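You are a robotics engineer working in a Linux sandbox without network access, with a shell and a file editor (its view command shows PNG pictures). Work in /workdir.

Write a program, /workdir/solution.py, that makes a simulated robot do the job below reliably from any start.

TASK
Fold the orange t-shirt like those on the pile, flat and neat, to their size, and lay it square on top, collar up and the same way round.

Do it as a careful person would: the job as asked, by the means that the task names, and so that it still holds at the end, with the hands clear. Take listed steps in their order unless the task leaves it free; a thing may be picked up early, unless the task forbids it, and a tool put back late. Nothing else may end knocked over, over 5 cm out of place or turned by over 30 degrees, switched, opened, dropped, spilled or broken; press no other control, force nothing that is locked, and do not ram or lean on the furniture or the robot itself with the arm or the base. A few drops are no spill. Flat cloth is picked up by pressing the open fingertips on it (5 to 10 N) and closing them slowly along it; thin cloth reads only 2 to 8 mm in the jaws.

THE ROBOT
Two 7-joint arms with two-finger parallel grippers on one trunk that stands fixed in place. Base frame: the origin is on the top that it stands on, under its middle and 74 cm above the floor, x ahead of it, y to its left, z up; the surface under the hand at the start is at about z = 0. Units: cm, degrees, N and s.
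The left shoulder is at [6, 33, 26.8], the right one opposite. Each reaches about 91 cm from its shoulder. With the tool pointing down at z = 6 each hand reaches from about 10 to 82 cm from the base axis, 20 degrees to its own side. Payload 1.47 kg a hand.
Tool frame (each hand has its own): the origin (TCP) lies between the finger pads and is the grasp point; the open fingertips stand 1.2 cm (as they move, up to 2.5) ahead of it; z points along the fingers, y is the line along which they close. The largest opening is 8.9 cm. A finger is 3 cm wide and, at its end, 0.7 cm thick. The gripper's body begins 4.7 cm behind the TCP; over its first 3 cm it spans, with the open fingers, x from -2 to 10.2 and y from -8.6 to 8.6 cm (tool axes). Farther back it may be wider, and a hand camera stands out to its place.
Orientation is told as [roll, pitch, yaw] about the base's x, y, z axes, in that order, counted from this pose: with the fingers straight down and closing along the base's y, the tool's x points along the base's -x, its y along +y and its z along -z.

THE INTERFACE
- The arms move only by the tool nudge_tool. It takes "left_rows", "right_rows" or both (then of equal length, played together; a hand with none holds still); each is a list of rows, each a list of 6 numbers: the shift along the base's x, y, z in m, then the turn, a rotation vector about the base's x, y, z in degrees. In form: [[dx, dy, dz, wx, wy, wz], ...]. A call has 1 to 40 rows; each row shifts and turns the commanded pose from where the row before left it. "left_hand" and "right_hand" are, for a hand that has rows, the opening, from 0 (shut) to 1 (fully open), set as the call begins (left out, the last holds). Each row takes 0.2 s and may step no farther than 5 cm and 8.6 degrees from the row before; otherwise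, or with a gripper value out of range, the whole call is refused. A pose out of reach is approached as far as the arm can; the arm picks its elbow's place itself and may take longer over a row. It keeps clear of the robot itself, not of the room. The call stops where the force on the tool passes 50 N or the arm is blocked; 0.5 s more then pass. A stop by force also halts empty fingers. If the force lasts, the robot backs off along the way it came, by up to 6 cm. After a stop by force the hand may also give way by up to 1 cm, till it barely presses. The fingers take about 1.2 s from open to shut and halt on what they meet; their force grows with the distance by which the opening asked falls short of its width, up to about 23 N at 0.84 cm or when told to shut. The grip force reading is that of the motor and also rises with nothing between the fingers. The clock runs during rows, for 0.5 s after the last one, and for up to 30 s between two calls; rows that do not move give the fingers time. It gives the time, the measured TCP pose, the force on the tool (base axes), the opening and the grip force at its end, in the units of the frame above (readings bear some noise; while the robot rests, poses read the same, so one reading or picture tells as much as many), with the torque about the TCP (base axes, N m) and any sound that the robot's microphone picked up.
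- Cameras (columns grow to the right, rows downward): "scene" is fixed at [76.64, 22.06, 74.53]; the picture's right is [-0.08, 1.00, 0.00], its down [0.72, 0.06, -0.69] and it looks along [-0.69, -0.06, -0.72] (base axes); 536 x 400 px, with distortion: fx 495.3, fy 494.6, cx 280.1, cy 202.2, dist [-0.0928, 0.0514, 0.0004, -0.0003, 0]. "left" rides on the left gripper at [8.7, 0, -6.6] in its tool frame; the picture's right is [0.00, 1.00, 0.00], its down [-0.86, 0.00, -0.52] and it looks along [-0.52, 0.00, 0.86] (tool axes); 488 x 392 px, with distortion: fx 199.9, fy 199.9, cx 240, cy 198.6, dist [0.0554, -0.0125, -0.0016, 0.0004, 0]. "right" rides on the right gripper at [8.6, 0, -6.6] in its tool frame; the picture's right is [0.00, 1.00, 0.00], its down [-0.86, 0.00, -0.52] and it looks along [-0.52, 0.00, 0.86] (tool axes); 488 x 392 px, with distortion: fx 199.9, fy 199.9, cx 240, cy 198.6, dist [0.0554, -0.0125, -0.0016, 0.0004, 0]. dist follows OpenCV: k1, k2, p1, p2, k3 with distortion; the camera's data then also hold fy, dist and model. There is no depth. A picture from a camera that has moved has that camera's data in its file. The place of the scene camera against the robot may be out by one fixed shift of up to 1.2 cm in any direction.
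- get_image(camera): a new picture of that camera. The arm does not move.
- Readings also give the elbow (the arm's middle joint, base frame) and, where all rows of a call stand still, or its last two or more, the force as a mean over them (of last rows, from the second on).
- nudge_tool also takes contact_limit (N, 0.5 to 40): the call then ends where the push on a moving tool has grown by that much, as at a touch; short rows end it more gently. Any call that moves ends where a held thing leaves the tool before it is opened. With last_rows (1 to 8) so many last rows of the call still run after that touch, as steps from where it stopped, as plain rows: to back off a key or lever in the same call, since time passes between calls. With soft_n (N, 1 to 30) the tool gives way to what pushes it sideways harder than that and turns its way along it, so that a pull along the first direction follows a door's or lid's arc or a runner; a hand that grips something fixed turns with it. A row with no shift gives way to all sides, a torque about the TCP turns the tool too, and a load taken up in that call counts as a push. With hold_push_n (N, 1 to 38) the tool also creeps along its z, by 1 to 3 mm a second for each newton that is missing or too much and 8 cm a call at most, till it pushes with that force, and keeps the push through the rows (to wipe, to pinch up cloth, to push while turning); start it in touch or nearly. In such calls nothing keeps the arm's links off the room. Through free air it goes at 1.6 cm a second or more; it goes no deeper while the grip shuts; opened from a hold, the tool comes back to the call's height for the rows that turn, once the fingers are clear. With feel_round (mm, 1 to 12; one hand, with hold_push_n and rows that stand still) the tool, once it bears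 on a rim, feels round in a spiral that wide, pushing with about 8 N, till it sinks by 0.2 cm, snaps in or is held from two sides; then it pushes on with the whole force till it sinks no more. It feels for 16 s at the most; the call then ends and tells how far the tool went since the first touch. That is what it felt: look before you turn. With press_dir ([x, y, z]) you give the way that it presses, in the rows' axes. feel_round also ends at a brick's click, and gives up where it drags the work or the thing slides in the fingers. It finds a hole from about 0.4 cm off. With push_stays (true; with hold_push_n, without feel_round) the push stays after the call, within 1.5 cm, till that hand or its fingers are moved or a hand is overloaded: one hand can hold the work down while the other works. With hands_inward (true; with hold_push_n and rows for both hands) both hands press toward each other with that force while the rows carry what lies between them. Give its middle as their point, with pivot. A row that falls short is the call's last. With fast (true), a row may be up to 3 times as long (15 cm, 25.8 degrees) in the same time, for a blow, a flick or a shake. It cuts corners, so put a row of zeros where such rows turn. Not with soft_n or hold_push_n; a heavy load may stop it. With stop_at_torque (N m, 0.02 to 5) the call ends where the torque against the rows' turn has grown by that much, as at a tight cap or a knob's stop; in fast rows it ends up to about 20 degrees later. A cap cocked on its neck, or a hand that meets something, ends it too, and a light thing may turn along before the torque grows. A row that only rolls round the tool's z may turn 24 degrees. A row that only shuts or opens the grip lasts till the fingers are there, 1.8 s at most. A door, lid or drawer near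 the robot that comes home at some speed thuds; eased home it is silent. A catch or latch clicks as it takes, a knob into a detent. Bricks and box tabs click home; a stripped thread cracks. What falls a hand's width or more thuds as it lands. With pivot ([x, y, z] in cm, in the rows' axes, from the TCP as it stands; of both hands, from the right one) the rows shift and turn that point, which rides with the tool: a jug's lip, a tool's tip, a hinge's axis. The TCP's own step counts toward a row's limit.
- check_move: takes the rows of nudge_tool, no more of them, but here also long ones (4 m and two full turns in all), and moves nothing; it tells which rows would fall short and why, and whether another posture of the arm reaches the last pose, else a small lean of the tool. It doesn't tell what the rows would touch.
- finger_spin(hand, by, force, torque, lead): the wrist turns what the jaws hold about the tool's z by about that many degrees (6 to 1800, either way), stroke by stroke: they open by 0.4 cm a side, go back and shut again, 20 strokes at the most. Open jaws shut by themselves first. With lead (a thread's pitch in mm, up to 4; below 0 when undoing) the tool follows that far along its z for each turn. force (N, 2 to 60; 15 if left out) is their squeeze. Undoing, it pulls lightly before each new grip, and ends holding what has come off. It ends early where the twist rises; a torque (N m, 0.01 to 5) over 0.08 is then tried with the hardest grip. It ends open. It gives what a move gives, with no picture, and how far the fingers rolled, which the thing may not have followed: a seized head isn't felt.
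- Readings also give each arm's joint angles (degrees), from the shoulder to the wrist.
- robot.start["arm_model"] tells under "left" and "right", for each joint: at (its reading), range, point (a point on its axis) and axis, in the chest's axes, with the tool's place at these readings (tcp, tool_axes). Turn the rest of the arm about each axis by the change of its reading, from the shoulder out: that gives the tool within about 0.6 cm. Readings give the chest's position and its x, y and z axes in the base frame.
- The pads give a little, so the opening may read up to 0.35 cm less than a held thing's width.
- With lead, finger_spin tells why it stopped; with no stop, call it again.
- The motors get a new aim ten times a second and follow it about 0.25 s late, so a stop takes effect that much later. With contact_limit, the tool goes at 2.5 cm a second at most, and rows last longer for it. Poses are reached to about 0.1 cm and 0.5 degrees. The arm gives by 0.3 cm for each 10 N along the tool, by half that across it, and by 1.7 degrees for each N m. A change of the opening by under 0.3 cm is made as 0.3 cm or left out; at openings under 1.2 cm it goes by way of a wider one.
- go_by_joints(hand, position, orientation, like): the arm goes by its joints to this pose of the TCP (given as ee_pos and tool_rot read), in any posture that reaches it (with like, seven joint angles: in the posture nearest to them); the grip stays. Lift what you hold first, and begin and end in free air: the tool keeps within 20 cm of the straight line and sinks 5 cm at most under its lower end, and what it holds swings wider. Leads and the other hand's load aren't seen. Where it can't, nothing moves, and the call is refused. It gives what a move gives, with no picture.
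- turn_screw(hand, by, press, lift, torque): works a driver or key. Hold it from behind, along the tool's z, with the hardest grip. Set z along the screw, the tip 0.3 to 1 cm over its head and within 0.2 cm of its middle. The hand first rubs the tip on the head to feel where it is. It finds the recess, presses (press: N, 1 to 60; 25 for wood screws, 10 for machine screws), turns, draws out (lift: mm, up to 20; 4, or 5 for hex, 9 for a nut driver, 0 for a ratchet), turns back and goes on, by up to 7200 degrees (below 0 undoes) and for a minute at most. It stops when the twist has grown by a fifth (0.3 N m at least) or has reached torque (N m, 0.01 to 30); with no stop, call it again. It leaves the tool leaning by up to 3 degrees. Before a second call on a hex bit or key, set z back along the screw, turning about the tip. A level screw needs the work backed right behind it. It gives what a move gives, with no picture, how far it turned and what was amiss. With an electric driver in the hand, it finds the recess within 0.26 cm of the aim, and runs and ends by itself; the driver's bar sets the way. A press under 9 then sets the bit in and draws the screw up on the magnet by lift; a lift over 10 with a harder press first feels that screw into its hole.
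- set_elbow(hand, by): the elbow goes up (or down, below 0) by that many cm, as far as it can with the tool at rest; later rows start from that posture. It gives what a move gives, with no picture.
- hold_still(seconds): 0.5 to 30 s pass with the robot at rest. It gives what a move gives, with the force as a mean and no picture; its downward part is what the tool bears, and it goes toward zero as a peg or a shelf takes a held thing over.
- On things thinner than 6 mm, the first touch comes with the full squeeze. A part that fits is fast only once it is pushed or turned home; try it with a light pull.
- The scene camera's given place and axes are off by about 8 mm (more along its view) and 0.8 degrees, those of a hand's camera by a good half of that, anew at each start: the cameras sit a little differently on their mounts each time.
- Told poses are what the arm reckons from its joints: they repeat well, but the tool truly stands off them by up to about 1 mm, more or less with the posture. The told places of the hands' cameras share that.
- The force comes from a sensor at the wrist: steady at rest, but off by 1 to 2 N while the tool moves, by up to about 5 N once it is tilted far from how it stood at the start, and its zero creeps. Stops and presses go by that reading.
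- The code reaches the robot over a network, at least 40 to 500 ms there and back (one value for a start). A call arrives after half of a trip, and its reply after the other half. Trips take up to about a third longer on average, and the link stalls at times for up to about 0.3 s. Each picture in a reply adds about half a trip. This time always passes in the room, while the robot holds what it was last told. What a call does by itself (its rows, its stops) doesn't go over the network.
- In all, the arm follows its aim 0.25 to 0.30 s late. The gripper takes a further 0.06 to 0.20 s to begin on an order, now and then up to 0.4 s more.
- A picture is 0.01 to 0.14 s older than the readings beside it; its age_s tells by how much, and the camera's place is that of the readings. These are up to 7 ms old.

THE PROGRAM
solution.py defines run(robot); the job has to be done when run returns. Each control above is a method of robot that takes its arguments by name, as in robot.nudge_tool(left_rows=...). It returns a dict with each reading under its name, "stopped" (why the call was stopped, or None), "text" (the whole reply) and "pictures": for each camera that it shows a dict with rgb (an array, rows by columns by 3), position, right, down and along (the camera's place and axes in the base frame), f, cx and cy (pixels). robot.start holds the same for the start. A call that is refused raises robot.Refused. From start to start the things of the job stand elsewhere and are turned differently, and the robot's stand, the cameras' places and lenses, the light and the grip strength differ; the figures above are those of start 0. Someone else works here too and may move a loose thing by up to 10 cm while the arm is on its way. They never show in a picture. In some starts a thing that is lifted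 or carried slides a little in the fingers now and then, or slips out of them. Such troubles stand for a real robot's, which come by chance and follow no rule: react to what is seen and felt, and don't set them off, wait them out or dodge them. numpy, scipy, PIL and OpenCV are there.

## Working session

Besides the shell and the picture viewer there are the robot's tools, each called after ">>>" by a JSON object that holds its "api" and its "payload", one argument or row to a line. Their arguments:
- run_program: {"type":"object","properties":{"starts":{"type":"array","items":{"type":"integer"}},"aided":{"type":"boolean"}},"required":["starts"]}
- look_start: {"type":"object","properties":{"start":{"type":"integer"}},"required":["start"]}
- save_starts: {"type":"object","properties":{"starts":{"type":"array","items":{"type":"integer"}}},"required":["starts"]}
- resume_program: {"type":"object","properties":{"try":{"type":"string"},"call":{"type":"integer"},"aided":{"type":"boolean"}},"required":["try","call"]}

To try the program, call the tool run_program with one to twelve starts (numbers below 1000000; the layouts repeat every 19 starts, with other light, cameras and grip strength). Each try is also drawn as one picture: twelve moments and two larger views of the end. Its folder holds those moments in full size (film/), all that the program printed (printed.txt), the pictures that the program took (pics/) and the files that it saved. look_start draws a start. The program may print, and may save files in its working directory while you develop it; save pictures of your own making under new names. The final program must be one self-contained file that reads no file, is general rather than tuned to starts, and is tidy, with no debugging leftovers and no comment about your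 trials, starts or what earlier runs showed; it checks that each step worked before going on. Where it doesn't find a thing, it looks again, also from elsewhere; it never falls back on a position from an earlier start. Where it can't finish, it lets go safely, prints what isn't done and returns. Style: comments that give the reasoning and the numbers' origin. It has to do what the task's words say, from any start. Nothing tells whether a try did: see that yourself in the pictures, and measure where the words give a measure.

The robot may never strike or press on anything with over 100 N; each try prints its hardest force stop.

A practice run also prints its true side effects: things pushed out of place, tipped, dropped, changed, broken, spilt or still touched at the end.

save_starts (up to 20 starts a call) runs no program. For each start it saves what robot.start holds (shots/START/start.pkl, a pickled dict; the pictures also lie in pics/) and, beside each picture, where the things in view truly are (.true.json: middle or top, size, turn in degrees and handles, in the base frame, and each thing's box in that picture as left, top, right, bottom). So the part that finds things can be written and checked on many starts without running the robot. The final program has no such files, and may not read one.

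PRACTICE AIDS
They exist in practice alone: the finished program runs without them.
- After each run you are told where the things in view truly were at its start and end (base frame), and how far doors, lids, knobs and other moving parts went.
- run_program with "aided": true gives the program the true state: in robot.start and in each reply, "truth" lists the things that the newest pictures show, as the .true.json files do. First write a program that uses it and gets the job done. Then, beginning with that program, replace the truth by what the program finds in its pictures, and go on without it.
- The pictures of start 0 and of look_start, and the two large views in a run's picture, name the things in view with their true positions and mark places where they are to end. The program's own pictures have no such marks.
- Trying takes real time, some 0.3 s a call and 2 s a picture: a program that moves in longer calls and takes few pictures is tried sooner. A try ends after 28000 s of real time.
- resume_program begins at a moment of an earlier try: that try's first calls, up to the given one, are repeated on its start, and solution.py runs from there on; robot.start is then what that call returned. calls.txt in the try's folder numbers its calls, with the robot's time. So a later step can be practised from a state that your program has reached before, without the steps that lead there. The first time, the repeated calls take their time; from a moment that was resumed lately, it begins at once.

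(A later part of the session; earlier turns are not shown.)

View /workdir/tmp/a.png

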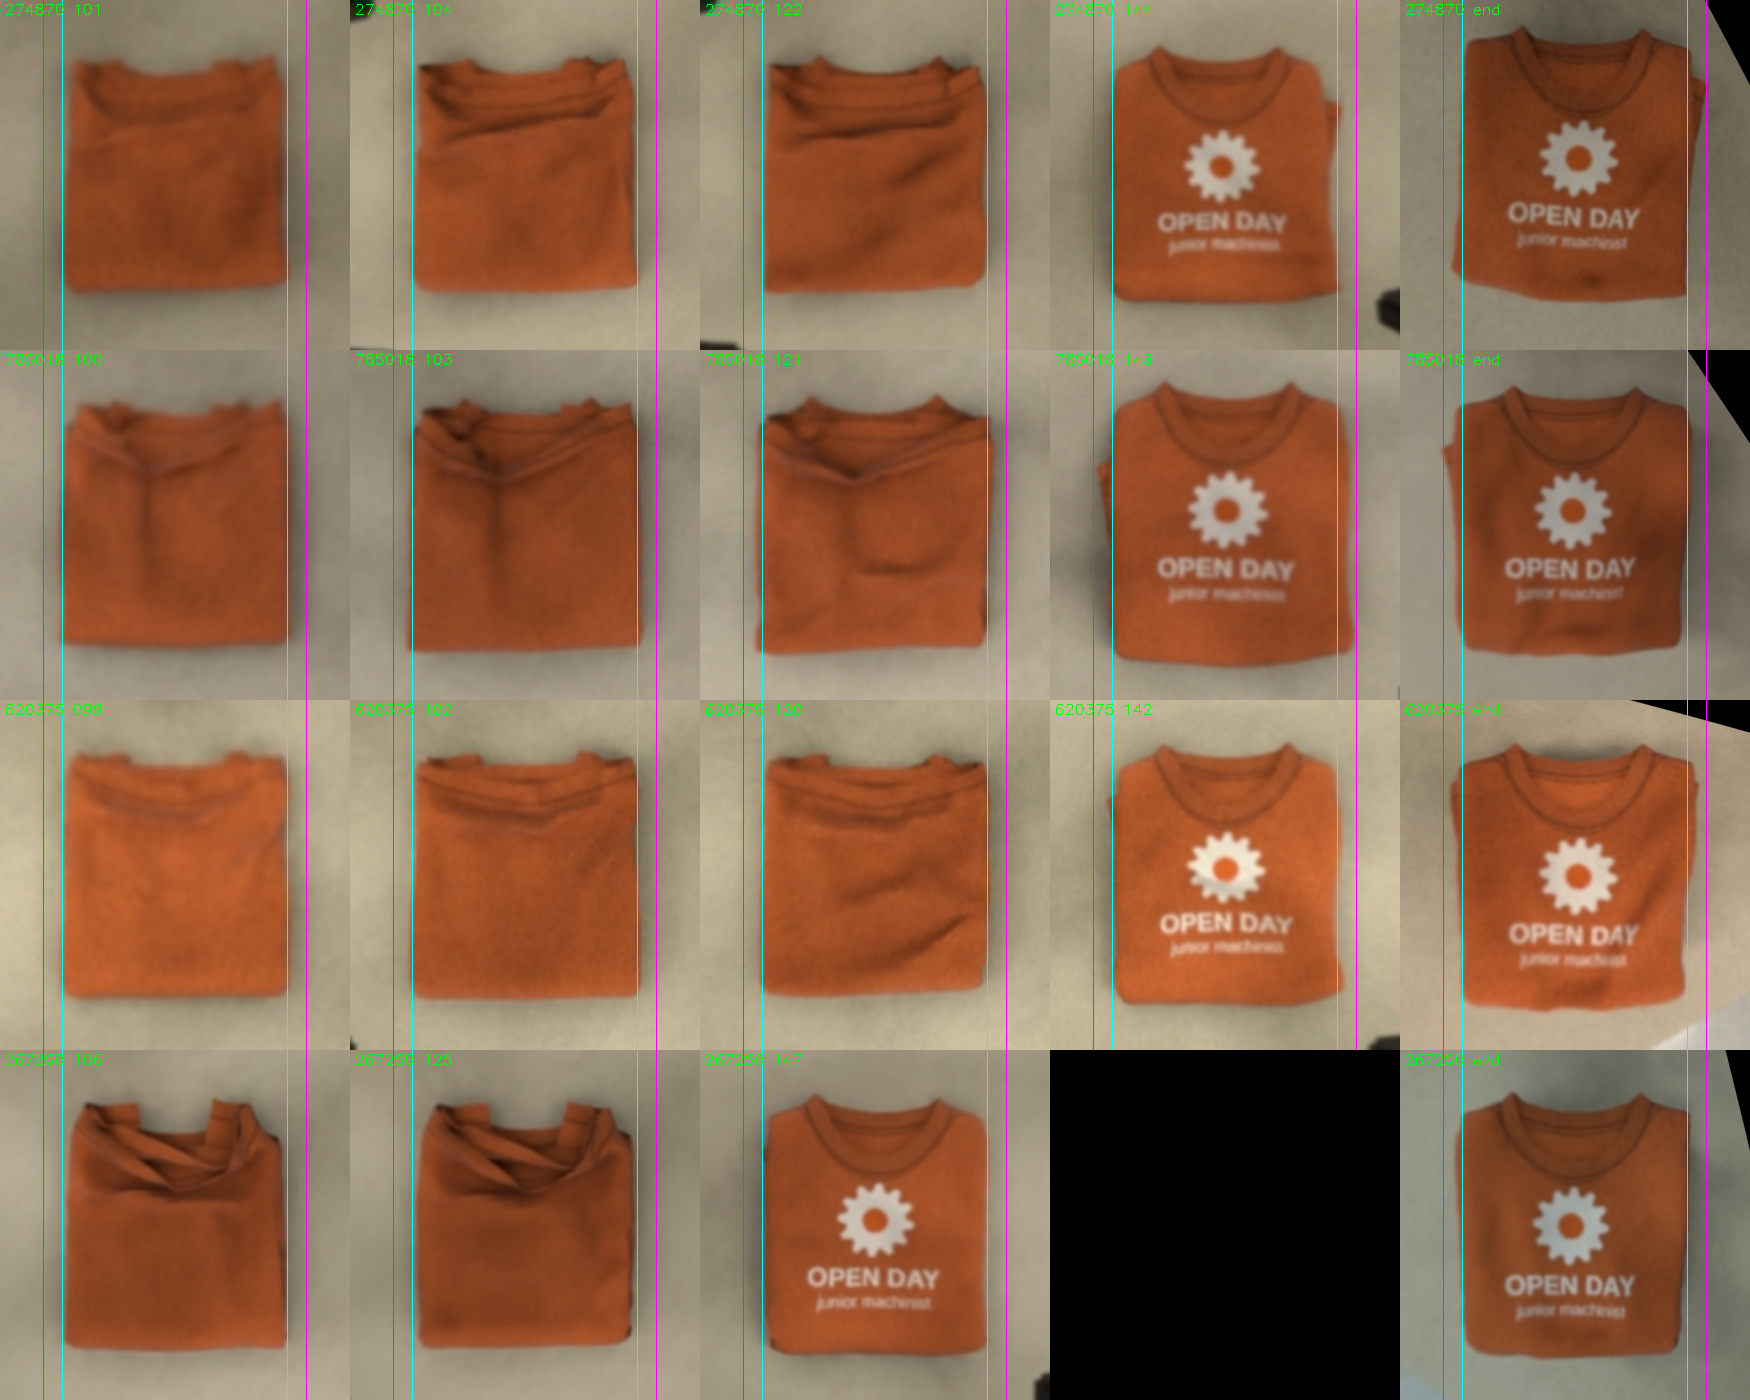

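```bash
cd /workdir && python dev/hem.py tmp/z.png runs/066_start* runs/067_start* runs/070_start* | awk '{h=$5+0; o=$9+0; d=h-9; e=h-o; if(d>m[$1]||!($1 in m))m[$1]=d; if(e>k[$1]||!($1 in k))k[$1]=e} END{for(n in m) printf "%s over_pile %.1f past_own_edge %.1f\n",n,m[n],k[n]}' | sort -k3 -n -r; grep -l "did not take all" runs/{066,067,070}_start*/printed.txt | wc -l; grep -h Trouble runs/{066,067,070}_start*/printed.txt | sort | uniq -c; cmp solution.py runs/070_start961882/solution.py && echo final-is-last-run
```

```text
105531 over_pile 1.7 past_own_edge 1.0
785018 over_pile 1.5 past_own_edge 1.3
274870 over_pile 1.5 past_own_edge 1.5
385138 over_pile 1.3 past_own_edge 0.9
635258 over_pile 1.2 past_own_edge 1.4
602414 over_pile 1.2 past_own_edge 0.8
325626 over_pile 1.2 past_own_edge 1.3
925716 over_pile 1.0 past_own_edge 0.8
910616 over_pile 1.0 past_own_edge 0.7
620375 over_pile 1.0 past_own_edge 1.0
407487 over_pile 0.9 past_own_edge 1.1
227235 over_pile 0.9 past_own_edge 1.0
178317 over_pile 0.9 past_own_edge 1.2
137534 over_pile 0.9 past_own_edge 0.6
945769 over_pile 0.8 past_own_edge 0.6
669694 over_pile 0.8 past_own_edge 0.5
925691 over_pile 0.7 past_own_edge 1.0
896723 over_pile 0.7 past_own_edge 1.1
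573964 over_pile 0.7 past_own_edge 0.5
415514 over_pile 0.7 past_own_edge 0.8
269653 over_pile 0.7 past_own_edge 0.7
961882 over_pile 0.6 past_own_edge 1.0
908627 over_pile 0.6 past_own_edge 0.9
526296 over_pile 0.6 past_own_edge 0.6
248394 over_pile 0.6 past_own_edge 0.6
107172 over_pile 0.6 past_own_edge 0.8
471476 over_pile 0.5 past_own_edge 0.5
381499 over_pile 0.5 past_own_edge 0.9
105631 over_pile 0.5 past_own_edge 0.7
716848 over_pile 0.4 past_own_edge 1.0
560151 over_pile 0.4 past_own_edge 0.6
400465 over_pile 0.4 past_own_edge 0.9
267250 over_pile 0.4 past_own_edge 0.5
851599 over_pile 0.3 past_own_edge 0.5
337870 over_pile 0.3 past_own_edge 0.9
771014 over_pile 0.2 past_own_edge 0.5
6
      7 Trouble: a pinch did not take all plies of the fold.
      1 Trouble: the right hand fell short of its aim.
final-is-last-run
```

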